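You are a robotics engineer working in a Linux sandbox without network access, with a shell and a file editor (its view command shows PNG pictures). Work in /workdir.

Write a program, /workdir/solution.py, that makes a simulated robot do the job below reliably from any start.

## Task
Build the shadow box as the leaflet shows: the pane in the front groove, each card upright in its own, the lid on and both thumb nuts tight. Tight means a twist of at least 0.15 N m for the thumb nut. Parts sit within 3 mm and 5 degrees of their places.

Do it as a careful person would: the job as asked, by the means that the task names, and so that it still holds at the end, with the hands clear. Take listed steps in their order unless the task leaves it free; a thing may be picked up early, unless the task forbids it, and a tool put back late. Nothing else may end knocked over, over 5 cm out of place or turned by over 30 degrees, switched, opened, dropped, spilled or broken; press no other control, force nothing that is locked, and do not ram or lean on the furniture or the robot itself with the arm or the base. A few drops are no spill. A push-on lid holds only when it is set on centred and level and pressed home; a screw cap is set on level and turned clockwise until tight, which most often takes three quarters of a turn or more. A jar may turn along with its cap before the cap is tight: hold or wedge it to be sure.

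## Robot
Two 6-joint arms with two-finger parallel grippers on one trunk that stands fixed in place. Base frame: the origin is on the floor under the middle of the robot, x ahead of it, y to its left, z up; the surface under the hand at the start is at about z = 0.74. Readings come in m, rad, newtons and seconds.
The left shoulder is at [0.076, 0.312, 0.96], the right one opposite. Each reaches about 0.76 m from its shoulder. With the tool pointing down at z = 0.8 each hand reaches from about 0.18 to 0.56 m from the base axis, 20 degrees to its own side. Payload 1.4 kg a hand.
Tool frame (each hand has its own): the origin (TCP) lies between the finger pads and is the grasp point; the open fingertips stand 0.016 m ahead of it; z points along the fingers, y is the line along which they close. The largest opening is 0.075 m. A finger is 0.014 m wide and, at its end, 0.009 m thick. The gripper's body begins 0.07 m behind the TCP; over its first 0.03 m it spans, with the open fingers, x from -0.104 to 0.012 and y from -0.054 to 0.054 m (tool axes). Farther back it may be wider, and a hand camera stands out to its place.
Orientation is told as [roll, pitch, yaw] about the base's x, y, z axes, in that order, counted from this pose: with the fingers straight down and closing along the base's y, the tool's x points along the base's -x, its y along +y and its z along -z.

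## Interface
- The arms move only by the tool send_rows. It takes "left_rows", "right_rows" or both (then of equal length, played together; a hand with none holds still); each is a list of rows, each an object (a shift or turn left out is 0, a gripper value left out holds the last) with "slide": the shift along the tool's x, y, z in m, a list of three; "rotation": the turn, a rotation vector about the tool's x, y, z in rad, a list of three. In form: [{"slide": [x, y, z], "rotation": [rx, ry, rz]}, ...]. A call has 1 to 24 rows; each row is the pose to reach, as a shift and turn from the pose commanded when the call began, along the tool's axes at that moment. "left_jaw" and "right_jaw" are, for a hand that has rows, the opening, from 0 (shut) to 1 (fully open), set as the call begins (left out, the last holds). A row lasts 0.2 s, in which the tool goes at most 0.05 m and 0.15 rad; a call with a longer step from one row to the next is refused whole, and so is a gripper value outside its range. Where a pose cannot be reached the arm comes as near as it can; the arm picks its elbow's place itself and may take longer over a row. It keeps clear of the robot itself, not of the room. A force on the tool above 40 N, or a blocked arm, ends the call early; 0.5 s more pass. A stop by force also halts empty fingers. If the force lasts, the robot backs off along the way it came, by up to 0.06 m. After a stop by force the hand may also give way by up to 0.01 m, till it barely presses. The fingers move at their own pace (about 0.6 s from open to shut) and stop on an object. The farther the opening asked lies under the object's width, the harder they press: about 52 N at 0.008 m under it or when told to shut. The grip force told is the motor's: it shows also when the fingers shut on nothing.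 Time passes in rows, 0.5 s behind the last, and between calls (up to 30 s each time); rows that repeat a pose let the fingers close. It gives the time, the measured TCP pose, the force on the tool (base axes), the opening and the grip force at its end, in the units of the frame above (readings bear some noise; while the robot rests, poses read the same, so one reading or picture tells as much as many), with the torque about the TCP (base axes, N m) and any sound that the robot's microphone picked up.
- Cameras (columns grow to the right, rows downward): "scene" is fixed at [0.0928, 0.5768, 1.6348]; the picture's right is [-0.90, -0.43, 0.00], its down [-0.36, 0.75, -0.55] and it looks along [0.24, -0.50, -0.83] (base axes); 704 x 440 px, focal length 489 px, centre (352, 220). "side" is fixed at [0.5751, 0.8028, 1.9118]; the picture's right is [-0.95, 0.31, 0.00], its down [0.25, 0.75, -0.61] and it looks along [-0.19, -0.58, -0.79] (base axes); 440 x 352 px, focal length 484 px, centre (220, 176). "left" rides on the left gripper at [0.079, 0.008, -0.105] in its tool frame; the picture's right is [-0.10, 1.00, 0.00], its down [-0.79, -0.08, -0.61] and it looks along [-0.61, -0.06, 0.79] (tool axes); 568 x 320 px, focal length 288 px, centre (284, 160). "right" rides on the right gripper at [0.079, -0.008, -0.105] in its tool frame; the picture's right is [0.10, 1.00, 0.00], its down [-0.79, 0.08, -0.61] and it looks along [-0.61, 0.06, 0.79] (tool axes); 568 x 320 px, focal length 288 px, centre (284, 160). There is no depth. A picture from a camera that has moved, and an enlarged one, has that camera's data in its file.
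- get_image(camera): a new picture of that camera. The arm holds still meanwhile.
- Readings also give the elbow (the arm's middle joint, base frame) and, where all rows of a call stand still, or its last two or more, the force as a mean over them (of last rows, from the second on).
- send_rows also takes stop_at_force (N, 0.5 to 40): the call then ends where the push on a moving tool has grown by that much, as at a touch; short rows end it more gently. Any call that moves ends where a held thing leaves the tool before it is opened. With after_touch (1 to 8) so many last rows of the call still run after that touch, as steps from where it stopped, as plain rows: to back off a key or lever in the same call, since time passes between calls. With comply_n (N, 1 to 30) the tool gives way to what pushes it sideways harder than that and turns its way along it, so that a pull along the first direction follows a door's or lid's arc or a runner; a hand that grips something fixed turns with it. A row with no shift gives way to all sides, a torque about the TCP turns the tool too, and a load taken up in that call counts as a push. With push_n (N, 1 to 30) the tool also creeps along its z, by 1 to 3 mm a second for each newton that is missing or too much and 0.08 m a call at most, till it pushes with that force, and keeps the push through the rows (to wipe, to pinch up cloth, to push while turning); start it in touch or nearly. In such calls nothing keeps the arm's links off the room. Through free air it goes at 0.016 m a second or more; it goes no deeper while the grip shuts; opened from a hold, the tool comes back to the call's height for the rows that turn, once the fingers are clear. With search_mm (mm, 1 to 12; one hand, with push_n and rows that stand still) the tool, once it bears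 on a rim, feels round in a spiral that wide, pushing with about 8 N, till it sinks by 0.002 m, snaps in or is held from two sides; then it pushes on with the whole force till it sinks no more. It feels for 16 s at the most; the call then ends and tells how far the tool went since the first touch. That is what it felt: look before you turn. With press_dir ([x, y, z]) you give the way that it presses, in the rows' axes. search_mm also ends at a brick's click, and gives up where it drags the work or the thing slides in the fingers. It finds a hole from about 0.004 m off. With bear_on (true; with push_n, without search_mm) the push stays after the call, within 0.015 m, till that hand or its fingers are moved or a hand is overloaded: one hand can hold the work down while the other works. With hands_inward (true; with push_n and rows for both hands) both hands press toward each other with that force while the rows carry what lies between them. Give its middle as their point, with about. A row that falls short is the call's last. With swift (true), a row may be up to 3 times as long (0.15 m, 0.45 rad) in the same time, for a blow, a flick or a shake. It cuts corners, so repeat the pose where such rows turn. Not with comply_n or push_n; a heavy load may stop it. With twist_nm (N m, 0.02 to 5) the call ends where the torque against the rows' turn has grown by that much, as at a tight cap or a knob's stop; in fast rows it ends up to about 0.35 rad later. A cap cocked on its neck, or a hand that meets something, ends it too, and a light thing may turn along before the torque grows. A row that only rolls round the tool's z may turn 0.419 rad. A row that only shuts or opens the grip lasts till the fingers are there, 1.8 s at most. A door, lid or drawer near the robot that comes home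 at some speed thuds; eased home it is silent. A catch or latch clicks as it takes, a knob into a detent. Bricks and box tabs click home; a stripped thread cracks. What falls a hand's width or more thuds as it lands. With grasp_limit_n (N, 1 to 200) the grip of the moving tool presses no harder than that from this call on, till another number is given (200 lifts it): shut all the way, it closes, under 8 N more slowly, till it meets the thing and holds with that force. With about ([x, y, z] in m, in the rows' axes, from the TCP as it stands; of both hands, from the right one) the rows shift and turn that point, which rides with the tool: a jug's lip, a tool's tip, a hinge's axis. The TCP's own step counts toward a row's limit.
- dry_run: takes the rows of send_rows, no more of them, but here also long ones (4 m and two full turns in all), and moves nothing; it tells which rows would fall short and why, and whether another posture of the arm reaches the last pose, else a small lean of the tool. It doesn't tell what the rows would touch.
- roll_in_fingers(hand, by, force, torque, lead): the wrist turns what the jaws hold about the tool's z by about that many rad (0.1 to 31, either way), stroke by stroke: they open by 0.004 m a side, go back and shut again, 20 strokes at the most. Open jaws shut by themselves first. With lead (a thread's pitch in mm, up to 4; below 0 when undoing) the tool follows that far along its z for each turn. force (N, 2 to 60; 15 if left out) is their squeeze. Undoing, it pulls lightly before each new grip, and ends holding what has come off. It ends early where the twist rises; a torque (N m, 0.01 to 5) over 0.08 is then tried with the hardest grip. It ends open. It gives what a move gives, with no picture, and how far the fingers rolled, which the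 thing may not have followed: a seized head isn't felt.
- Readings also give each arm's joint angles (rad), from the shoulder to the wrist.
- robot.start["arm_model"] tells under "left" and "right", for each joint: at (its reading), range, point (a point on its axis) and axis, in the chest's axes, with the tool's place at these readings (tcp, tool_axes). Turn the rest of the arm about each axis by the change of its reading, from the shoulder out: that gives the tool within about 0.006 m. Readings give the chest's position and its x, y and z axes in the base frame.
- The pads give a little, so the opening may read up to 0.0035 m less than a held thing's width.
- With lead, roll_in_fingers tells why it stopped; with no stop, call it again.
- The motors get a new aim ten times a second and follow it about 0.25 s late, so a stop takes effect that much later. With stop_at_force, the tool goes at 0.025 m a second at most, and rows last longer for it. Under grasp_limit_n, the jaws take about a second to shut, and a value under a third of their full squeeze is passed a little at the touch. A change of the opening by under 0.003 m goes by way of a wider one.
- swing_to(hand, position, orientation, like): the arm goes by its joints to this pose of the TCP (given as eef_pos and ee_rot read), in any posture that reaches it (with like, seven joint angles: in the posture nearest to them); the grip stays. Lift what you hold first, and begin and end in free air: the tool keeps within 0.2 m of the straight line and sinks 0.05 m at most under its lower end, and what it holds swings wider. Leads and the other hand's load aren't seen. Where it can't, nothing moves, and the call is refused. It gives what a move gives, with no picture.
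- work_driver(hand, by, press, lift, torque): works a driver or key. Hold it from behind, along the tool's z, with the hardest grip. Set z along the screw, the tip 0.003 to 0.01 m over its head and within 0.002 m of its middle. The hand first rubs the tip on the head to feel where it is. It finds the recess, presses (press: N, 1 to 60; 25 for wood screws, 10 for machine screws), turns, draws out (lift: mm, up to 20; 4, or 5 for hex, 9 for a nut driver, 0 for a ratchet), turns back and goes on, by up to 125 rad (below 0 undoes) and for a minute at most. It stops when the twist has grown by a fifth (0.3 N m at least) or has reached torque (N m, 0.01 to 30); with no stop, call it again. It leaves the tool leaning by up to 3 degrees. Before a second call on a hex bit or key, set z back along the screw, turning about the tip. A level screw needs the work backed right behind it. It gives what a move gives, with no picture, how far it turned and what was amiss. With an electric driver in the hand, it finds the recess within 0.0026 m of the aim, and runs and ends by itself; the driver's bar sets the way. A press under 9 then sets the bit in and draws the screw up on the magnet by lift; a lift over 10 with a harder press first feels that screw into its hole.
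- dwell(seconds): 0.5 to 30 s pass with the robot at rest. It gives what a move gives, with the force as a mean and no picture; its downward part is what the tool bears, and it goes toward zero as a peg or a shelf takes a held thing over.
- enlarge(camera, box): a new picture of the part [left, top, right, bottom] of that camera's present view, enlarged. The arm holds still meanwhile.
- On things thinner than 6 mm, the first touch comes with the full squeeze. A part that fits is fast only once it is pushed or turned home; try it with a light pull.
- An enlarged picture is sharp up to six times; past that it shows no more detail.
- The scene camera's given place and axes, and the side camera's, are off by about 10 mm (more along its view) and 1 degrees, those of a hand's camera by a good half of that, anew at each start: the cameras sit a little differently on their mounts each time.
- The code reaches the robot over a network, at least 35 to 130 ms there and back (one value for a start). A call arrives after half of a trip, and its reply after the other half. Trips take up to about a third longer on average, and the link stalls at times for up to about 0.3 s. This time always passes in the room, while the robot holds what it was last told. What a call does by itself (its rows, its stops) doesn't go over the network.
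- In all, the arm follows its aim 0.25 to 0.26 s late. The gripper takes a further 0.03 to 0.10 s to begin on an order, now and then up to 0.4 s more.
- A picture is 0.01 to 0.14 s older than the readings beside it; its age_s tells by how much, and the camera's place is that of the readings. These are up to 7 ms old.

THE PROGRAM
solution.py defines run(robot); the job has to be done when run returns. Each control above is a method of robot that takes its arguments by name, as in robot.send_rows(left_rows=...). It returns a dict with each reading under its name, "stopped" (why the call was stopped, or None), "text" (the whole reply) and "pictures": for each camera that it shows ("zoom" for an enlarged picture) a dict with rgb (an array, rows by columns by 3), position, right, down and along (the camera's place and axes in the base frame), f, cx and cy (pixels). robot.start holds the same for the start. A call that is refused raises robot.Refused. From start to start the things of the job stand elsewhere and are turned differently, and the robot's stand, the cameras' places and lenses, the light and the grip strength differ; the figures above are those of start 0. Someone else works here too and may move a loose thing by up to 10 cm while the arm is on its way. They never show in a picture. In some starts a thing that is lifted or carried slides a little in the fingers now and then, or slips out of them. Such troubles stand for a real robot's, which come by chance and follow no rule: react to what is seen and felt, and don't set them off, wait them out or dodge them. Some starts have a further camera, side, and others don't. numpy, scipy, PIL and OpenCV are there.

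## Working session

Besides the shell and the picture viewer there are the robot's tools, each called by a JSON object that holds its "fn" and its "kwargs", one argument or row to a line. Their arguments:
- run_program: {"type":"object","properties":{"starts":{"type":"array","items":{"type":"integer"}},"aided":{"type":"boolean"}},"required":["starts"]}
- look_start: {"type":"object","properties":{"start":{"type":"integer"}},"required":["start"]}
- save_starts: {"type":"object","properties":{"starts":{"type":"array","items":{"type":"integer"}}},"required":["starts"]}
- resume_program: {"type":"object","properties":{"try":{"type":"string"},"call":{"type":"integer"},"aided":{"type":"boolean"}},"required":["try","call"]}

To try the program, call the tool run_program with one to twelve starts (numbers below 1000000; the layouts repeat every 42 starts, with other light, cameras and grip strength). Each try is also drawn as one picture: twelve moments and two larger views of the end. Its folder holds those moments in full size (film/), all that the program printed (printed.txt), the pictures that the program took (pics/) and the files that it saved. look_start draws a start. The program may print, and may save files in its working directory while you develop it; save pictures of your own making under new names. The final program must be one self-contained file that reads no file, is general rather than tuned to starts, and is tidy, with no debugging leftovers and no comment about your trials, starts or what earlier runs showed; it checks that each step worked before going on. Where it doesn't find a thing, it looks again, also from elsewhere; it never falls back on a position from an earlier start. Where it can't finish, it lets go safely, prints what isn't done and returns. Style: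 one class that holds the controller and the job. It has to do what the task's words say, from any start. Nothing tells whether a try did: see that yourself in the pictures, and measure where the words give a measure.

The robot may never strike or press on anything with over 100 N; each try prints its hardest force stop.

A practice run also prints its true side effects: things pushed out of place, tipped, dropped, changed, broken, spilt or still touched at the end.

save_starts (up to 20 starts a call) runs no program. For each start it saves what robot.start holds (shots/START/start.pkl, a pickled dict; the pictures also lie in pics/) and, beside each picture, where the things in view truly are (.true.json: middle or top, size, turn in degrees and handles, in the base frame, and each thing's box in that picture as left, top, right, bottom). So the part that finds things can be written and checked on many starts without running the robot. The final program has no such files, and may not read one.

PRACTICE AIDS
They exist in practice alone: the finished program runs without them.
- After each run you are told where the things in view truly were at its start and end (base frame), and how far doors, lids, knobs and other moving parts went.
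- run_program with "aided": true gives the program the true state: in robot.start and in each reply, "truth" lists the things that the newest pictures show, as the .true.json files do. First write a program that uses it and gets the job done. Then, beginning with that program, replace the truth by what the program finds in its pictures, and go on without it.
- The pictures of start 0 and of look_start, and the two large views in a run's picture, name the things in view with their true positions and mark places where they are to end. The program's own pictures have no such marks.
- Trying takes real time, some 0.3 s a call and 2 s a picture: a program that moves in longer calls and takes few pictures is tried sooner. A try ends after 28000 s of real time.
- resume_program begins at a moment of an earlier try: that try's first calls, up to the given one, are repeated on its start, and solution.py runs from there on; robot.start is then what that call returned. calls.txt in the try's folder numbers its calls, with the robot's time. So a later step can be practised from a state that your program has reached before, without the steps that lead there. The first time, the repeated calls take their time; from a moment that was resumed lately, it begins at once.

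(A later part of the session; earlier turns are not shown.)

```bash
cd /workdir && cat src/g_motion.py src/h_sight.py
```

```text
# ---------------------------------------------------------------- the controller and the job

EASY, AMPLE = 0.12, 0.25
LIFT = shift(z=np.array([0, 0.032]))
UPRIGHT = np.array([30 * MM, 30 * MM, 3 * MM, 0.8 * DEG, 0.8 * DEG, 10 * DEG])
BETWEEN_HANDS = np.array([3 * MM] * 3 + [1 * DEG] * 3)
IN_FINGERS = np.array([6 * MM, 0.4 * MM, 6 * MM, 0.7 * DEG, 6 * DEG, 0.7 * DEG])
ON_SEAT = np.array([1.5 * MM, 1.5 * MM, 8 * MM, 1.5 * DEG, 3 * DEG, 1 * DEG])
ANY_WAY = np.array([20 * MM] * 3 + [5 * DEG] * 3)
# Where a hand looks over the table from: ahead, to its own side (m), its lean backward and its turn inward (degrees).
OVERVIEWS = ((0.2, 0.2, 7, 0), (0.36, 0.2, -3, 0), (0.28, 0.3, 0, 70), (0.3, 0.12, 0, -60), (0.2, 0.1, 3, 0))


class Stuck(Exception):
    """A step that cannot be done as things stand."""


class Slipped(Stuck):
    """The held thing has left the fingers."""


class ShadowBoxBuilder:
    def __init__(self, robot):
        self.robot = robot
        self.now = robot.start
        self.offsets = {hand: np.zeros(6) for hand in SIDE}
        self.aim = {hand: self.joints(hand) for hand in SIDE}
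        self.sag = {hand: np.zeros(6) for hand in SIDE}
        self.gains = {name: white_balance(picture) for name, picture in robot.start['pictures'].items()}
        self.mount = {hand: inverse(self.tool(hand)) @ camera_pose(robot.start['pictures'][hand]) for hand in SIDE}
        self.things, self.homes, self.taken_at, self.table_edge, self.done = {}, {}, {}, None, []
        self.room = [slab((-1, 2), (-2, 2), (0, TABLE)), slab((-0.2, 0.135), (-0.43, 0.43), (0, 0.895)),
                     slab((-0.2, 0.0), (-0.06, 0.06), (0, 2))]
        self.unseen = [slab((0, 2), (-2, 2), (0, 0.89)), slab((0.61, 2), (-2, 2), (0, 1.03)),
                       slab((-1, 2), (-2, -0.44), (0, 2))]

    # ------------------------------------------------------------ where things are

    def put(self, name, pose, on=None, shape=None):
        """Notes a thing's pose, and the thing or hand that it rides on."""
        shape = shape or (self.things[name].shape if name in self.things else SHAPES[name])
        self.things[name] = SimpleNamespace(shape=shape, on=on, offset=inverse(self.pose(on)) @ pose)

    def pose(self, name):
        if name is None:
            return SAME
        if name in SIDE:
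            return self.tool(name)
        return self.pose(self.things[name].on) @ self.things[name].offset

    def family(self, name):
        """A thing and all that rides on it."""
        riders = [rider for other, thing in self.things.items() if thing.on == name for rider in self.family(other)]
        return riders if name in SIDE else [name] + riders

    def free_hands(self):
        return [hand for hand in SIDE if not self.family(hand)]

    def parts(self, name):
        back = inverse(self.pose(name))
        return [(self.things[part].shape, back @ self.pose(part)) for part in self.family(name)]

    def placed(self, without=()):
        return [(thing.shape, self.pose(name)) for name, thing in self.things.items() if name not in without]

    def obstacles(self, without=()):
        """Blocks round the room and the things, but for those named."""
        blocks = self.room + self.unseen + blocks_of(self.placed([*without, 'leaflet']))
        if 'leaflet' in self.things:
            board = self.pose('leaflet') @ turn(x=-20 * DEG)
            blocks.append((board, np.array([-0.28, -0.01, 0]), np.array([0.28, 0.2, 0.29])))
        return blocks

    # ------------------------------------------------------------ moving

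    def joints(self, hand):
        return np.delete(self.now[hand + '_joint angles'], 2) + self.offsets[hand]

    def tool(self, hand):
        return link_poses(hand, self.joints(hand))[2]

    def opening(self, hand):
        return max(self.now[hand + '_grip_width'], 0.0)

    def arm(self, hand):
        return arm_parts(hand, self.joints(hand), self.opening(hand))

    def reach(self, hand, tools):
        """Joint angles for tool poses, and the room that the motors have left there."""
        joints, room = joints_for(hand, tools)
        motors = joints - self.offsets[hand]
        return joints, np.minimum(room + 0.05, np.minimum(motors - JOINT_LOW, JOINT_HIGH - motors).min(-1))

    def space(self, hand, opening=None, without=(), also=()):
        """A function that tells the clearance of this arm and its load at given joint angles."""
        blocks = self.obstacles([*without, *self.family(hand)]) + list(also)
        blocks += padded(blocks_of(self.arm(OTHER[hand])))
        opening, load = self.opening(hand) if opening is None else opening, self.parts(hand)
        return lambda joints: clearance(arm_balls(hand, joints, opening, load), blocks)

    def play(self, hand, path, opening=None, **options):
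        """Commands the arm along motor angles, one row for each. False if it was stopped."""
        motors = np.clip(path, JOINT_LOW + 0.004, JOINT_HIGH - 0.004)
        if opening is not None:
            options[hand + '_jaw'] = float(np.clip(opening / WIDEST, 0, 1))
        for first in range(0, len(motors), 24):
            origin = link_poses(hand, self.aim[hand])[2]
            steps = [step_between(origin, pose) for pose in link_poses(hand, motors[first:first + 24])[2]]
            options[hand + '_rows'] = [{'slide': s[:3].tolist(), 'rotation': s[3:].tolist()} for s in steps]
            self.now = self.robot.send_rows(**options)
            self.aim[hand] = motors[first:first + 24][-1]
            stopped = self.now['stopped'] or 'out of reach' in self.now['text']
            if stopped or 'push_n' in options:
                self.aim[hand] = self.joints(hand) - self.offsets[hand]
            if self.family(hand) and ('left the tool' in self.now['text'] or self.opening(hand) < 0.7 * MM):
                raise Slipped(f'the {self.family(hand)[0]} slipped out of the {hand} hand')
            if stopped:
                return False
        self.sag[hand] += 0.35 * (self.aim[hand] + self.offsets[hand] - self.joints(hand) - self.sag[hand])
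        return True

    def paced(self, hand, path, step):
        """Motor angles that take the soft arm along a dense path in joint space, in rows no longer than the step."""
        path = path - self.offsets[hand] + self.sag[hand]
        path += np.linspace(1, 0, len(path))[:, None] ** 2 * (self.aim[hand] - path[0])
        tools = link_poses(hand, path)[2]
        moves = inverse(tools[:-1]) @ tools[1:]
        lengths = np.maximum(np.linalg.norm(moves[:, :3, 3], axis=1) / step,
                             Rotation.from_matrix(moves[:, :3, :3]).magnitude() / min(0.125, 5 * step))
        way = np.r_[0, np.cumsum(lengths + 1e-9)]
        marks = np.linspace(0, way[-1], 1 + int(np.ceil(way[-1])))[1:]
        return np.array([np.interp(marks, way, column) for column in path.T]).T

    def slide(self, hand, goal, step=0.015, **options):
        """Moves the tool straight to the goal."""
        path = joints_for(hand, along(self.tool(hand), goal, np.linspace(0, 1, 30)))[0]
        return self.play(hand, self.paced(hand, path, step), **options)

    def settle(self, hand, goal, within=1.5 * MM):
        """Corrects the aim till the soft arm rests at the goal."""
        for _ in range(4):
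            distance, angle = gap(self.tool(hand), goal)
            if distance < within and angle < 7 * within:
                break
            if not self.slide(hand, goal):
                return False
        return True

    def travel(self, hand, goal, opening=None, step=0.035):
        """Takes the arm through free space to the tool pose."""
        joints, room = self.reach(hand, goal)
        if room < -0.05:
            raise Stuck(f'the {hand} arm cannot reach where it has to go')
        for _ in range(3):
            corners = find_route(self.joints(hand), joints, self.space(hand, max(opening or 0, self.opening(hand))))
            path = np.vstack([joint_line(a, b, 0.004) for a, b in zip(corners, corners[1:])])
            if self.play(hand, self.paced(hand, path, step), opening) or self.now['stopped'] is None:
                return
            self.rise(hand, 0.03)
        raise Stuck(f'the {hand} arm is blocked on its way')

    def raised(self, hand, tool, height):
        """The tool pose lifted straight up, as far toward that height as the arm reaches."""
        goals = shift(z=np.linspace(0, height, 25)) @ tool
        room = self.reach(hand, goals)[1]
        return goals[np.flatnonzero(room >= min(0.06, room[0]))[-1]]

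    def rise(self, hand, height, **options):
        return self.slide(hand, self.raised(hand, self.tool(hand), height), **options)

    def set_jaws(self, hand, opening, **options):
        self.play(hand, [self.aim[hand]] * 3, opening, **options)

    def rest(self, hand):
        self.travel(hand, shift(0.25, -0.29 * SIDE[hand], 1.0) @ DOWN, None if self.family(hand) else WIDEST)

    # ------------------------------------------------------------ seeing

    def look(self, hand, around=None):
        """A view from the hand's camera, enlarged to just show the points, if any are given."""
        pose, lens = self.tool(hand) @ self.mount[hand], self.robot.start['pictures'][hand]
        size, scale = np.array(lens['rgb'].shape[1::-1]), 1.0
        if around is not None:
            whole = SimpleNamespace(pose=pose, f=lens['f'], centre=np.array([lens['cx'], lens['cy']]))
            pixels = np.clip(project(whole, around), 0, size)
            scale = max(((np.ptp(pixels, axis=0) + 24) / size).max(), 0.2)
        if scale > 0.85:
            reply = self.robot.get_image(camera=hand)
        else:
            corner = np.clip((pixels.min(0) + pixels.max(0) - size * scale) / 2, 0, size * (1 - scale))
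            reply = self.robot.enlarge(camera=hand, box=np.r_[corner, corner + size * scale].tolist())
        view = make_view(*reply['pictures'].values(), pose, self.gains[hand])
        view.hand, view.motors, view.opening = hand, self.joints(hand) - self.offsets[hand], self.opening(hand)
        view.arms = [self.arm(hand)[2]] + self.arm(hand)[-2:] + self.arm(OTHER[hand])
        view.blockers = view.arms
        return view

    def corners(self, *names):
        return np.vstack([apply(self.pose(name), np.vstack(self.things[name].shape.solids)) for name in names])

    def find(self, name, views, guesses, sigma=UPRIGHT, tries=3, parts=None):
        """The best fit of a thing and its riders to the views, begun at the likeliest of the guesses."""
        parts = parts or self.parts(name)
        parts = [part for part in parts if part[0].opaque] or parts
        for view in views:
            view.blockers = view.arms + self.placed(self.family(name))
        starts = likely_poses(views, parts, guesses, tries) if len(guesses) > tries and parts[0][0].opaque else guesses
        if not len(starts):
            return SimpleNamespace(pose=guesses[0], share=0.0, count=0)
        pixel = np.median([np.linalg.norm(starts[0][:3, 3] - view.pose[:3, 3]) / view.f for view in views])
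        first = np.clip((20 if sigma is ANY_WAY else 8) * MM / pixel, 6, 24)
        reaches = (*np.geomspace(first, 4, 3 + (first > 12)).round(), 3, 2)
        return best_of(fit(views, parts, start, sigma, reaches, level(start) if sigma is UPRIGHT else start)
                       for start in starts)

    def viewpoints(self, hand, target, opening=WIDEST, also=(), wanted=0.04):
        """Free and reachable poses from which the hand's camera sees the point just past the fingers."""
        bearing, slant, distance, roll = grid(np.arange(0, 360, 15) * DEG, np.arange(12, 63, 10) * DEG,
                                              (0.25, 0.31, 0.38, 0.46), np.arange(-30, 31, 15) * DEG).T
        sight = turn(z=bearing + np.pi / 2) @ turn(x=np.pi - slant)
        cameras = shift(*target) @ sight @ shift(z=-distance) @ turn(z=roll) @ turn(x=-14 * DEG)
        tools = cameras @ inverse(self.mount[hand])
        joints, room = self.reach(hand, tools)
        good = np.flatnonzero((room > 0.1) & (tools[:, 2, 2] < -0.7) & (abs(joints[:, 0] - 0.3) < 1.0))
        free = self.space(hand, opening, also=also)(joints[good])
        good = good[free >= min(wanted, free.max(initial=0.015))]
        if not len(good):
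            raise Stuck(f'the {hand} camera finds no place to look from')
        return SimpleNamespace(tools=tools[good], joints=joints[good], sight=sight[good, :3, 2], distance=distance[good])

    def look_from(self, hand, tool, around=None):
        self.travel(hand, tool, None if self.family(hand) else WIDEST)
        self.play(hand, [self.aim[hand]])
        return self.look(hand, around)

    def overview(self, hand, place):
        x, y, lean, inward = place
        return self.look_from(hand, standing(x, -y * SIDE[hand], inward * DEG * SIDE[hand], 1.0) @ DOWN @ turn(y=lean * DEG))

    def table_poses(self, step=8 * MM, turns=np.arange(0, 360, 10) * DEG):
        return standing(*grid(np.arange(0.14, 0.66, step), np.arange(-0.54, 0.38, step), turns).T)

    def poses_near(self, pose, radius, step, turns):
        x, y, yaw = grid(*[np.arange(-radius, radius + step / 2, step)] * 2, turns).T
        return shift(x, y) @ pose @ turn(z=yaw)

    # ------------------------------------------------------------ calibration and survey

    def calibrate_mount(self, hand, views):
        """Finds how the camera sits on the hand from where it shows the open fingers."""
        own = [SimpleNamespace(**{**vars(view), 'pose': self.mount[hand], 'blockers': [(ARM[2][1], SAME)]})
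               for view in views if view.hand == hand]
        parts = fingers(own[0].opening)
        start = likely_poses(own, parts, shift(*grid(*[np.arange(-15, 16, 2) * MM] * 3).T), 1)[0]
        found = fit(own, parts, start, [10 * MM] * 3 + [0.15 * DEG] * 3, (14, 9, 6, 4, 4), SAME)
        if found.share < 0.3:
            raise Stuck(f'the {hand} camera does not show the fingers')
        self.mount[hand] = inverse(found.pose) @ self.mount[hand]

    def aim_views(self, views):
        """Gives views the camera poses that follow from the calibration."""
        for view in views:
            joints = view.motors + self.offsets[view.hand]
            view.pose = link_poses(view.hand, joints)[2] @ self.mount[view.hand]
            view.arms = view.arms[3:]
            own = arm_parts(view.hand, joints, view.opening)
            view.arms = [own[2]] + own[-2:] + view.arms

    def calibrate_joints(self, views, radius):
        """Finds each joint's offset, and the box, such that all views agree on where the box stands."""
        box, corners = self.pose('box'), grid((-0.089, 0.089), (-0.056, 0.056), (0, BOX_TOP * MM))
        guesses = self.poses_near(box, radius, radius / 8, np.arange(-8, 9, 4) * DEG)
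        fits = [(view, best_of([self.find('box', [view], guesses, ANY_WAY, 2), self.find('box', [view], [box], ANY_WAY)]))
                for view in views]
        seen = [(view, project(view, apply(found.pose, corners))) for view, found in fits
                if found.share > 0.42 and found.count > 60]
        prior = np.r_[np.tile([0.8, 0.6, 0.6, 1.6, 1.5, 2.5], 2) * DEG, np.tile([0.6 * MM] * 3 + [0.25 * DEG] * 3, 2)]

        def unpack(x):
            offsets, mounts = (x[:24] * prior).reshape(2, 2, 6)
            return (dict(zip(SIDE, offsets)), {hand: self.mount[hand] @ step_pose(m) for hand, m in zip(SIDE, mounts)},
                    box @ standing(x[24] * MM, x[25] * MM, x[26] * DEG, 0))

        def misses(x):
            offsets, mounts, pose = unpack(x)
            errors = []
            for view, pixels in seen:
                camera = link_poses(view.hand, view.motors + offsets[view.hand])[2] @ mounts[view.hand]
                errors.append(project(SimpleNamespace(pose=camera, f=view.f, centre=view.centre),
                                      apply(pose, corners)) - pixels)
            return np.reshape(errors, (-1, 16))

        x, weights = np.zeros(27), np.ones(len(seen))
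        for scale in (8, 4, 2, 1.5):
            x = least_squares(lambda y: np.r_[(misses(y) * weights[:, None]).ravel(), y[:24], y[24:] / 50], x).x
            errors = np.sqrt(np.mean(misses(x) ** 2, axis=1))
            weights = 1 / (1 + (errors / scale) ** 2)
        self.offsets, self.mount, box = unpack(x)
        self.put('box', box)
        self.aim_views(views)
        return [view for (view, _), error in zip(seen, errors) if error < 2]

    def find_box(self, views):
        """A first idea of where the box stands, before the arms are calibrated."""
        parts = [(SHAPES['box'], SAME), (SHAPES['studs'], SAME)]
        best = (0, None)
        for guess in likely_poses(views, parts[:1], self.table_poses(12 * MM, np.arange(0, 360, 15) * DEG), 6):
            near = self.poses_near(guess, 0.04, 8 * MM, np.arange(-10, 11, 5) * DEG)
            fits = [self.find('box', [view], near, ANY_WAY, 1, parts) for view in views]
            found = max(fits, key=lambda f: f.count * f.share ** 2)
            if found.share > 0.45:
                best = max(best, (sum(f.count * f.share ** 2 for f in fits), found.pose), key=lambda pair: pair[0])
        if best[1] is not None:
            self.put('box', level(best[1]))
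            self.put('studs', self.pose('box'), 'box')

    def calibrate(self):
        """Looks at the box from many postures of each arm. Gives the views."""
        views = [self.overview(hand, OVERVIEWS[0]) for hand in SIDE]
        for place in OVERVIEWS[1:]:
            views += [self.overview(hand, place) for hand in SIDE]
            for hand in SIDE:
                self.calibrate_mount(hand, views)
            self.aim_views(views)
            self.find_box(views)
            if 'box' in self.things:
                break
        else:
            raise Stuck('the box was not found')
        for _ in range(3):
            for hand in SIDE:
                self.rest(OTHER[hand])
                options = self.viewpoints(hand, apply(self.pose('box'), [0, 0, 0.07]))
                features = np.c_[options.joints * [1, 1, 1, 1, 1.5, 0.6], options.sight]
                chosen = spread_out(np.c_[features, 1e-9 * np.arange(len(features))], 6)[1:, -1] * 1e9
                for index in sorted(chosen.round().astype(int), key=lambda k: options.joints[k, 5]):
                    views.append(self.look_from(hand, options.tools[index]))
            self.calibrate_joints(views, 0.048)
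            agreeing = [view.hand for view in self.calibrate_joints(views, 0.008)]
            if min(agreeing.count(hand) for hand in SIDE) >= 4:
                return views
        raise Stuck('the arms could not be calibrated on the box')

    def mat_edge(self, views, strips):
        """The index of the last of these rows of points that lies on the mat."""
        mat, seen = np.zeros(len(strips)), np.full(len(strips), 3.0)
        for view in views:
            pixels = project(view, strips)
            sight = in_frame(view, pixels) * (1 - sample(covered(view, view.arms + self.placed()), pixels))
            mat += (likeness(MAT, sample(view.image, pixels)) * sight).sum(1)
            seen += sight.sum(1)
        return np.argmax(np.cumsum(mat / seen - 0.25))

    def find_room(self, views):
        """Finds the table's near edge, the wall beyond the mat's right edge, and the leaflet."""
        xs, ys = np.arange(0.28, 0.05, -0.01), np.arange(-0.38, -0.8, -0.01)
        across = grid(xs, np.arange(-0.35, 0.25, 0.02), (TABLE,)).reshape(len(xs), -1, 3)
        lengthwise = grid(np.arange(0.25, 0.56, 0.02), ys, (TABLE,)).reshape(-1, len(ys), 3).swapaxes(0, 1)
        self.table_edge = xs[self.mat_edge(views, across)]
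        self.unseen = [slab((-1, 2), (-2, min(ys[self.mat_edge(views, lengthwise)] - 0.02, -0.44)), (0, 2))]
        guesses = grid(np.arange(0.54, 0.8, 0.008), np.arange(-0.35, 0.3, 0.015), np.arange(-105, -74, 3) * DEG)
        leaflet = likely_poses(views, [(SHAPES['leaflet'], SAME)], standing(*guesses.T), 1)
        if leaflet:
            self.put('leaflet', leaflet[0])
        else:
            self.unseen.append(slab((0.68, 2), (-2, 2), (0, 1.03)))

    def seek(self, name, views):
        """Seeks a thing on the table, clear of the others: round its last place if it had one, else everywhere."""
        step, new = (4 if name in NUTS else 8) * MM, name not in self.things
        if new:
            shape, sheets = SHAPES[name.split()[-1]], HOLDERS.get(name, ())
            parts = [(shape, SAME)] + [(SHAPES[sheet], slot) for sheet, slot in zip(sheets, IN_SLOTS)]
            guesses = self.table_poses(step, np.arange(0, TURNS.get(name, 360), 9) * DEG)
        else:
            parts, turns = self.parts(name), np.arange(-63, 64, 9) * (name not in NUTS)
            guesses = self.poses_near(level(self.pose(name)), 0.136, step, np.unique(turns) * DEG)
        taken, middle = blocks_of(self.placed(self.family(name))), np.array([[0, 0, 0.003, 0.013]])
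        found = self.find(name, views, guesses[clearance(moved_balls(guesses, middle), taken) > 0], parts=parts)
        alone = best_of(self.find(name, [view], [found.pose], BETWEEN_HANDS, parts=parts) for view in views)
        if not trusted(alone) or colour_score(views, parts, found.pose[None])[0] < 0.2:
            return False
        if new or gap(found.pose, self.pose(name))[0] > 0.025:
            self.homes[name] = level(found.pose)
        self.put(name, found.pose, shape=parts[0][0])
        for sheet, slot in zip(HOLDERS.get(name, ()) * new, IN_SLOTS):
            self.put(sheet, found.pose @ slot, name)
        return True

    def locate(self, name, views):
        """Corrects the pose of a thing that stands on the table. False if the views do not show it."""
        found = self.find(name, views, [self.pose(name)])
        if found.share < 0.45:
            near = self.poses_near(self.pose(name), 20 * MM, 4 * MM, np.arange(-6, 7, 3) * DEG)
            found = best_of([found, self.find(name, views, near)])
        if trusted(found):
            self.put(name, found.pose)
        return trusted(found) or self.seek(name, views)

    def hunt(self, name):
        """Looks for a thing that has left its place, from one overview after another."""
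        views = []
        for place in OVERVIEWS:
            views += [self.overview(hand, place) for hand in self.free_hands()]
            if self.seek(name, views):
                return
        raise Stuck(f'the {name} was not found again')

    def survey(self):
        """Calibrates the arms and finds everything."""
        views, missing = self.calibrate(), [*HOLDERS, 'lid', *NUTS]
        fresh = views[:4]
        for place in (*OVERVIEWS[2:], None):
            missing = [name for name in missing if not self.seek(name, views if name in NUTS else fresh)]
            if not missing:
                return self.find_room(views)
            if place:
                views += [self.overview(hand, place) for hand in SIDE]
                fresh += views[-2:]
        raise Stuck('not found: ' + ', '.join(missing))
```

```bash
cd /workdir && cat src/i_plan.py src/j_job.py
```

```text
    # ------------------------------------------------------------ planning

    def ease(self, hand, poses, moves, grips):
        """For each pose of a thing and each grip, the least room that the arm has in these moves of the thing."""
        rooms = [self.reach(hand, (poses @ move)[..., None, :, :] @ grips)[1] for move in moves]
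        return np.minimum(np.min(rooms, axis=0), AMPLE)

    def pick_merits(self, hand, name):
        """How well each grip suits for taking the thing when its turn has come, the box aside."""
        kind, pose = KINDS[name], self.pose(name)
        balls = arm_balls(hand, joints_for(hand, pose @ kind.grips)[0], kind.opening)
        free = clearance(balls, self.obstacles([*self.family('box'), *STEPS[:STEPS.index(name) + 1]])[1:])
        return np.minimum(self.ease(hand, pose, LIFT, kind.grips), 20 * free) + 0.05

    def merits(self, hand, name, boxes, picks):
        """For each pose of the box, seat and grip: how well the hand can bring the thing to that seat."""
        kind, usable = KINDS[name], np.flatnonzero(picks > 0.02)
        balls = arm_balls(hand, joints_for(hand, self.pose(name) @ kind.grips[usable])[0], kind.opening)
        in_box = moved_balls(inverse(boxes), balls.reshape(-1, 4)).reshape(len(boxes), *balls.shape)
        taking = np.minimum(picks[usable], 20 * clearance(in_box, [BOX_BLOCK]) + 0.05)
        grips = kind.grips[:1] if name in NUTS else kind.grips[usable]
        placing = self.ease(hand, boxes[:, None] @ kind.seats, kind.moves, grips)
        merits = np.full((len(boxes), len(kind.seats), len(picks)), -1.0, np.float32)
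        merits[..., usable] = np.minimum(placing, taking[:, None]) - kind.awkward[usable]
        return merits

    def options(self, name):
        """For each hand, seat and grip: how well the thing can be brought to its place as things stand."""
        return np.array([self.merits(hand, name, self.pose('box')[None], self.pick_merits(hand, name))[0] for hand in SIDE])

    def choose(self, name):
        """The best hand and grip for a thing, and the seats open to it. A nut leaves the other one a stud that suits."""
        table, seats = self.options(name), KINDS[name].seats
        if name in NUTS:
            ends = seats[:, 0, 3] > 0
            if name == NUTS[0]:
                second = self.options(NUTS[1])
                end = max((False, True), key=lambda e: min(table[:, ends == e].max(), second[:, ends != e].max() + 0.02))
            else:
                end = self.things[NUTS[0]].offset[0, 3] < 0
            table, seats = table[:, ends == end], seats[ends == end]
        if table.max() < -0.05:
            raise Stuck(f'the {name} or its place is out of reach')
        hand, _, grip = np.unravel_index(table.argmax(), table.shape)
        return list(SIDE)[hand], KINDS[name].grips[grip], seats

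    def box_merits(self, boxes):
        """How well all that is still to be done can be done with the box at these poses."""
        tasks = {}
        for name in STEPS[len(self.done):]:
            picks = {hand: self.pick_merits(hand, name) for hand in SIDE}
            short = max(EASY + 0.05 - max(map(np.max, picks.values())), 0)
            best = np.max([self.merits(hand, name, boxes, picks[hand] + short).max(2) for hand in SIDE], axis=0)
            tasks[name] = best.reshape(len(boxes), 2, -1).max(2)
        nuts = [tasks.pop(name) for name in NUTS if name in tasks]
        merits = [task.max(1) for task in tasks.values()] + [np.minimum(nuts[0], nuts[-1][:, ::-1]).max(1)]
        return 0.8 * np.min(merits, axis=0) + 0.2 * np.mean(merits, axis=0)

    def holder_merits(self, name, poses):
        """How well the farthest sheet can be lifted from the holder at these poses."""
        sheet = [sheet for sheet in HOLDERS[name] if self.things[sheet].on == name][-1]
        kind, places = KINDS[sheet], poses @ self.things[sheet].offset
        return np.max([(self.ease(hand, places, LIFT, kind.grips) - kind.awkward).max(1) for hand in SIDE], axis=0) + 0.05

    def plan_shove(self, name, targets, merits_of):
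        """The hand, grip and target with which sliding a thing over the table gains the most; None if it gains nothing."""
        kind, start, blocks = KINDS[name], level(self.pose(name)), self.obstacles(self.family(name))[1:]
        points = np.vstack([apply(offset, shape.points) for shape, offset in self.parts(name)])
        outline = np.c_[spread_out(points * [1, 1, 0.2], 150) * [1, 1, 5], np.zeros(150)]
        margin = min(12 * MM, clearance(moved_balls(start, outline), blocks) - 2 * MM)
        there = moved_balls(targets, outline)
        targets = targets[(clearance(there, blocks) > margin) & (there[..., 0].min(1) > self.table_edge - 0.01)]
        effort = np.linalg.norm(targets[:, :3, 3] - start[:3, 3], axis=1) + 0.06 * abs(wrap(yaw_of(targets) - yaw_of(start)))
        gains = merits_of(targets) - merits_of(start[None]) - 0.15 * effort
        for index in np.argsort(-gains)[:(gains > 0.01).sum()]:
            way = along(start, targets[index], np.linspace(0, 1, 12))
            if clearance(moved_balls(way, outline), blocks).min() < margin:
                continue
            options = []
            for hand in self.free_hands():
                merits = np.minimum(self.ease(hand, way, LIFT[:1], kind.grips).min(0),
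                                    self.ease(hand, start, LIFT, kind.grips)) - kind.awkward
                for grip in np.argsort(-merits)[:min((merits > 0.03).sum(), 6)]:
                    joints = joints_for(hand, way @ kind.grips[grip])[0]
                    if abs(np.diff(joints, axis=0)).max() < 0.5 and clearance(arm_balls(hand, joints, kind.opening), blocks).min() > 0.01:
                        options.append((merits[grip], hand, grip))
            if options:
                _, hand, grip = max(options)
                return hand, kind.grips[grip], targets[index]
        return None

    def plan_box(self):
        if not self.done and self.box_merits(self.pose('box')[None])[0] < EASY:
            places = grid(np.arange(0.26, 0.47, 0.02), np.arange(-0.18, 0.11, 0.02), np.arange(0, 360, 15) * DEG)
            return self.plan_shove('box', standing(*places.T), self.box_merits)
        return None

    def plan_holder(self, name):
        if self.family(name)[1:] and self.holder_merits(name, self.pose(name)[None])[0] < (0.03 if self.done else EASY):
            targets = self.poses_near(self.homes[name], 0.044, 5.5 * MM, np.linspace(-25, 25, 11) * DEG)
            targets = targets[np.linalg.norm(targets[:, :3, 3] - self.homes[name][:3, 3], axis=1) < 44.5 * MM]
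            return self.plan_shove(name, targets, lambda poses: self.holder_merits(name, poses))
        return None

    # ------------------------------------------------------------ taking and placing

    def keep_out(self, hand, tools, opening):
        """Blocks round the arm at these tool poses."""
        arms = [part for joints in joints_for(hand, np.array(tools))[0] for part in arm_parts(hand, joints, opening)]
        return padded(blocks_of(arms))

    def make_way(self, hand, tools):
        """Takes the other arm aside if it is near where this one has to go."""
        other = OTHER[hand]
        if clearance(arm_balls(other, self.joints(other), WIDEST), self.keep_out(hand, tools, WIDEST)) < 0.03:
            self.rest(other)

    def grasp(self, hand, name, grip):
        """Looks at the thing from just above it, and grips it. False if the hand does not hold it then."""
        kind, stand, expected = KINDS[name], self.things[name].on or name, self.pose(name)
        self.travel(hand, self.raised(hand, expected @ grip, 0.055), kind.opening)
        if not self.locate(stand, [self.look(hand)]):
            self.hunt(stand)
            return False
        if gap(expected, self.pose(name))[0] > 0.022:
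            return False
        goal = self.pose(name) @ grip
        self.settle(hand, shift(z=0.024) @ goal, 4 * MM)
        if self.slide(hand, goal, stop_at_force=12) and self.settle(hand, goal, 2 * MM):
            self.set_jaws(hand, 0)
            if kind.widths[0] < self.opening(hand) < kind.widths[1]:
                off = step_between(self.tool(hand), goal) * [1, 0, 1, 0, 1, 0]
                self.put(name, self.tool(hand) @ step_pose(off) @ inverse(grip), hand)
                self.taken_at[hand] = self.tool(hand)
                return True
            self.set_jaws(hand, kind.opening)
        self.rise(hand, 0.055)
        return False

    def release(self, hand, name, pose, on=None):
        """Lets go of the thing, which then lies at this pose, and lifts the hand off."""
        self.put(name, pose, on)
        self.set_jaws(hand, 16 * MM if name in SHEETS else KINDS[name].opening)
        self.rise(hand, 0.06)

    def shove(self, name, plan):
        """Slides the box or a holder over the table to where the plan wants it."""
        hand, grip, target = plan
        self.make_way(hand, [self.pose(name) @ grip, target @ grip])
        if not self.grasp(hand, name, grip):
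            return
        lift = shift(z=12 * MM * (name == 'box'))
        self.slide(hand, lift @ self.tool(hand), 0.006)
        self.slide(hand, lift @ target @ grip, 0.008)
        self.slide(hand, target @ grip, 0.006)
        self.settle(hand, target @ grip, 2 * MM)
        self.release(hand, name, level(self.pose(name)))
        if not self.locate(name, [self.look(hand)]):
            self.hunt(name)

    def arrange(self):
        """Brings the far sheets and the box within easy reach."""
        for _ in range(4):
            plans = 0
            for name in (*HOLDERS, 'box'):
                plan = self.plan_box() if name == 'box' else self.plan_holder(name)
                if plan:
                    self.shove(name, plan)
                    plans += 1
            if not plans:
                return

    def best_seat(self, hand, name, grip, seats):
        rooms = [self.reach(hand, self.pose('box') @ seats @ move @ grip)[1] for move in KINDS[name].moves]
        return seats[np.min(rooms, axis=0).argmax()]

    def watch(self, hand, name, grip, seat, anew=False):
        """Sends the other hand to where its camera will show the thing going to its seat (anew: not where it is)."""
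        other, tools = OTHER[hand], self.pose('box') @ seat @ KINDS[name].moves @ grip
        target = apply(self.pose('box'), [seat[0, 3] / 2, seat[1, 3] / 2, 0.12])
        options = self.viewpoints(other, target, also=self.keep_out(hand, [*tools, self.pose(name) @ grip], 0.02))
        marks = apply(tools[-1] @ inverse(grip), spread_out(self.things[name].shape.points, 16))
        eyes = (options.tools @ self.mount[other])[:, None, None, :3, 3]
        lines = marks[:, None] + (eyes - marks[:, None]) * np.linspace(0.03, 0.7, 20)[:, None]
        worker = blocks_of(arm_parts(hand, joints_for(hand, tools[-1])[0], KINDS[name].widths[0]))
        seen = (clearance(np.concatenate([lines, 0 * lines[..., :1]], -1), worker) > 0).mean(1)
        face_on = np.minimum(abs(options.sight @ tools[-1][:3, 1]), 0.6)
        way = np.linalg.norm((options.joints - self.joints(other)) * JOINT_LEVERS, axis=1)
        best = np.argmax(seen + face_on - 2 * abs(options.distance - 0.33) - 0.3 * way - anew * (way < 0.1))
        self.travel(other, options.tools[best], WIDEST)

    def observe(self, hand, name):
        """Measures the box for this hand; gives both hands' views, set to agree on it. None if it is not seen."""
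        far, near = self.look(OTHER[hand], self.corners('box', name)), self.look(hand)
        if not self.locate('box', [far]):
            return None
        seen = self.pose('box')
        found = self.find('box', [near], [seen], BETWEEN_HANDS)
        if trusted(found):
            self.put('box', found.pose)
            far.pose = found.pose @ inverse(seen) @ far.pose
        return [far, near]

    def align(self, hand, name):
        """Measures the box, and how the hand holds the thing. False if either is not seen."""
        views = self.observe(hand, name)
        if not views:
            return False
        held = self.find(hand, views, [self.tool(hand)], IN_FINGERS)
        if held.share < 0.4:
            x, z, angle = grid((-0.012, 0, 0.012), (-0.006, 0.006), np.arange(-21, 22, 7) * DEG).T
            held = best_of([held, self.find(hand, views, self.tool(hand) @ shift(x, 0, z) @ turn(y=angle), IN_FINGERS, 6)])
        if trusted(held):
            self.put(name, held.pose @ self.things[name].offset, hand)
        return trusted(held)

    def misfit(self, name, seat):
        """How far the thing's lower corners are off its seat: sideways at most, and above it at least and at most."""
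        shape = self.things[name].shape
        corners = grid(*zip(shape.low[:2], shape.high[:2]), (0,)) * (name not in NUTS)
        off = apply(inverse(self.pose('box') @ seat) @ self.pose(name), corners) - corners
        return SimpleNamespace(aside=np.hypot(off[:, 0], off[:, 1]).max(), low=off[:, 2].min(), high=off[:, 2].max())

    def inspect(self, hand, name, seat, heights):
        """Measures how a thing that was let go sits in the box, given the heights (mm) at which it may be."""
        views = self.observe(hand, name)
        if views:
            found = self.find(name, views, self.pose('box') @ seat @ shift(z=np.array(heights) * MM), ON_SEAT, len(heights))
            if trusted(found):
                self.put(name, found.pose, 'box')
                return self.misfit(name, seat)
        return None

    def seated(self, hand, name, grip, seat, heights):
        """Whether the thing is seen to sit on its seat; the other hand looks from elsewhere if it is not seen."""
        for anew in (False, True, True):
            if anew:
                self.watch(hand, name, grip, seat, anew)
            off = self.inspect(hand, name, seat, heights)
            if off:
                return off.aside < 3 * MM and off.high < 2.5 * MM
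        return False

    def over(self, name, seat, height):
        """The tool pose that holds the thing so many mm above its seat."""
        return self.pose('box') @ seat @ shift(z=height * MM) @ inverse(self.things[name].offset)

    def fetch(self, name):
        """Picks the thing up, with the other hand set to watch. Gives the hand, the grip and the open seats."""
        for _ in range(5):
            self.arrange()
            hand, grip, seats = self.choose(name)
            self.watch(hand, name, grip, self.best_seat(hand, name, grip, seats))
            if self.grasp(hand, name, grip):
                self.rise(hand, 0.13)
                return hand, grip, seats
        raise Stuck(f'the {name} could not be picked up')

    def centre(self, hand, name, seat, height, leeway):
        """Brings the held thing to that height (mm) straight above its seat. False if that cannot be seen to be so."""
        self.travel(hand, self.raised(hand, self.over(name, seat, height + 17), 0.012), step=0.025)
        self.play(hand, [self.aim[hand]])
        for attempt in range(7):
            box = self.pose('box')
            if not self.align(hand, name) or gap(box, self.pose('box'))[0] > 0.02:
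                return False
            off = self.misfit(name, seat)
            if off.aside < (leeway + 0.15 * attempt) * MM and off.high < (height + 4) * MM:
                return True
            self.slide(hand, self.over(name, seat, height), 0.006, stop_at_force=12)
            self.settle(hand, self.over(name, seat, height), MM)
        return False

    def lower(self, hand, name, seat, height):
        return self.slide(hand, self.over(name, seat, height), 0.005, stop_at_force=12)

    def set_down(self, name, lowering):
        """Fetches the thing and tries to lower it into place, backing off and looking anew after each miss."""
        hand, grip, seats = self.fetch(name)
        for attempt in range(6):
            seat = self.best_seat(hand, name, grip, seats)
            if attempt:
                self.watch(hand, name, grip, seat, attempt % 2 == 1)
            if lowering(hand, name, seat):
                return hand, grip, seat
            self.rise(hand, max(KINDS[name].moves[-1][2, 3] - self.misfit(name, seat).low, 0.005), step=0.008)
            if not self.locate('box', [self.look(OTHER[hand])]):
                self.hunt('box')
        raise Stuck(f'the {name} does not go into its place')

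    # ------------------------------------------------------------ the steps of the leaflet

    def lower_sheet(self, hand, name, seat):
        if not self.centre(hand, name, seat, 105, 2.0):
            return False
        for height in (88, 55):
            if not (self.lower(hand, name, seat, height) and self.align(hand, name)):
                return False
            off = self.misfit(name, seat)
            if off.aside > 4.5 * MM or off.low > (height + 8) * MM:
                return False
        return self.lower(hand, name, seat, SHEET_DROP)

    def insert(self, name):
        """Slides a sheet down its groove, and presses it home if it stays high."""
        hand, grip, seat = self.set_down(name, self.lower_sheet)
        self.release(hand, name, self.pose('box') @ seat, 'box')
        for _ in range(3):
            if self.seated(hand, name, grip, seat, (0, 6, 12, 18)):
                return
            self.set_jaws(hand, 0)
            self.slide(hand, self.pose('box') @ seat @ shift(z=SHEET_DEPTH * MM) @ grip, 0.005, stop_at_force=10)
            self.release(hand, name, self.pose('box') @ seat, 'box')
        raise Stuck(f'the {name} does not sit in its groove')

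    def lower_lid(self, hand, name, seat):
        if not self.centre(hand, name, seat, 21, 1.2):
            return False
        self.lower(hand, name, seat, 0)
        return self.align(hand, name) and self.misfit(name, seat).high < 7 * MM

    def put_lid_on(self, name):
        hand, grip, seat = self.set_down(name, self.lower_lid)
        self.lower(hand, name, seat, -1)
        self.release(hand, name, self.pose('box') @ seat, 'box')
        if not self.seated(hand, name, grip, seat, (0, 6)):
            raise Stuck('the lid does not lie on the box')

    def lower_nut(self, hand, name, seat):
        """Sets the nut on the stud, feeling for its tip if need be."""
        if not self.centre(hand, name, seat, 13, 1.2):
            return False
        self.lower(hand, name, seat, THREAD_START - 3)
        for feel in (False, True):
            if feel:
                self.play(hand, [self.aim[hand]] * 6, push_n=8, search_mm=4)
            if not self.align(hand, name):
                return False
            off = self.misfit(name, seat)
            if off.aside < 2 * MM and off.low < (THREAD_START + 1.5) * MM:
                return True
        return False

    def stroke_range(self, hand, name, seat):
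        """The angles about the stud, from the seat's, between which the hand can turn the nut clockwise."""
        angles = np.arange(-60, 61) * 0.05
        joints, room = self.reach(hand, self.round_stud(seat, angles))
        free = self.space(hand, NUT_JAWS, self.family('box'))(joints)
        blocked = np.flatnonzero((room < min(0.1, room[60])) | (free < min(0.02, free[60])))
        low, high = blocked[blocked < 60].max(initial=0) + 1, blocked[blocked > 60].min(initial=120) - 1
        middle = np.clip(60, min(low + 25, (low + high) // 2), max(high - 25, (low + high) // 2))
        return angles[min(high, middle + 25)], angles[max(low, middle - 25)]

    def round_stud(self, seat, angles):
        return self.pose('box') @ seat @ turn(z=angles) @ shift(z=6.5 * MM + FINGERTIP) @ DOWN

    def roll(self, hand, seat, end, step=0.025, **options):
        """Turns the hand about the stud to that angle. Gives the angle turned, and whether it was stopped."""
        def angle():
            return yaw_of(inverse(self.pose('box') @ seat) @ self.tool(hand) @ DOWN)

        start = angle()
        path = joints_for(hand, self.round_stud(seat, np.linspace(start, end, 60)))[0]
        stopped = not self.play(hand, self.paced(hand, path, step), **options)
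        return start - angle(), stopped

    def screw_on(self, name):
        """Sets a nut on its stud and turns it down stroke by stroke till it is tight."""
        hand, grip, seat = self.set_down(name, self.lower_nut)
        height = self.misfit(name, seat).low
        self.put(name, self.pose('box') @ seat @ shift(z=height), 'box')
        self.rest(OTHER[hand])
        start, end = self.stroke_range(hand, name, seat)
        total = 0.0
        while total < 9 * 2 * np.pi:
            turned, stopped = self.roll(hand, seat, end, twist_nm=0.2)
            total, height = total + max(turned, 0.5), max(height - turned / (2 * np.pi) * PITCH, 0)
            self.put(name, self.pose('box') @ seat @ shift(z=height), 'box')
            self.set_jaws(hand, NUT_JAWS)
            self.roll(hand, seat, start)
            self.locate('box', [self.look(hand)])
            self.settle(hand, self.round_stud(seat, start))
            self.set_jaws(hand, 0)
            if not KINDS[name].widths[0] < self.opening(hand) < KINDS[name].widths[1]:
                raise Stuck(f'the {name} is not on its stud')
            if stopped and self.tighten(hand, seat, start):
                break
        else:
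            raise Stuck(f'the {name} does not get tight')
        self.release(hand, name, self.pose('box') @ seat, 'box')
        self.watch(hand, name, grip, seat)
        if not self.seated(hand, name, grip, seat, (0, 5)):
            raise Stuck(f'the {name} is stuck above the lid')

    def tighten(self, hand, seat, start):
        """Turns the gripped nut slowly, bearing down so that the box stays put. True if the twist is reached."""
        path = joints_for(hand, self.round_stud(seat, start - np.r_[np.zeros(6), np.arange(1, 19) * 0.03]))[0]
        self.play(hand, path - path[0] + self.aim[hand], push_n=15, twist_nm=0.42)
        return 'torque' in (self.now['stopped'] or '')

    def put_back(self):
        """Sets down what the hands hold where it was taken from."""
        for hand in SIDE:
            if self.family(hand):
                name, place = self.family(hand)[0], self.taken_at[hand]
                self.rise(hand, 0.1)
                self.travel(hand, self.raised(hand, place, 0.04))
                self.slide(hand, place, 0.005, stop_at_force=8)
                self.release(hand, name, self.pose(name))

    def build(self):
        try:
            self.survey()
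            for name in STEPS:
                (self.insert if name in SHEETS else self.screw_on if name in NUTS else self.put_lid_on)(name)
                self.done.append(name)
        except (Stuck, self.robot.Refused) as trouble:
            print(f'Stopped: {trouble}. Not done: {", ".join(STEPS[len(self.done):])}.')
            self.put_back()
        for hand in SIDE:
            self.rest(hand)
```

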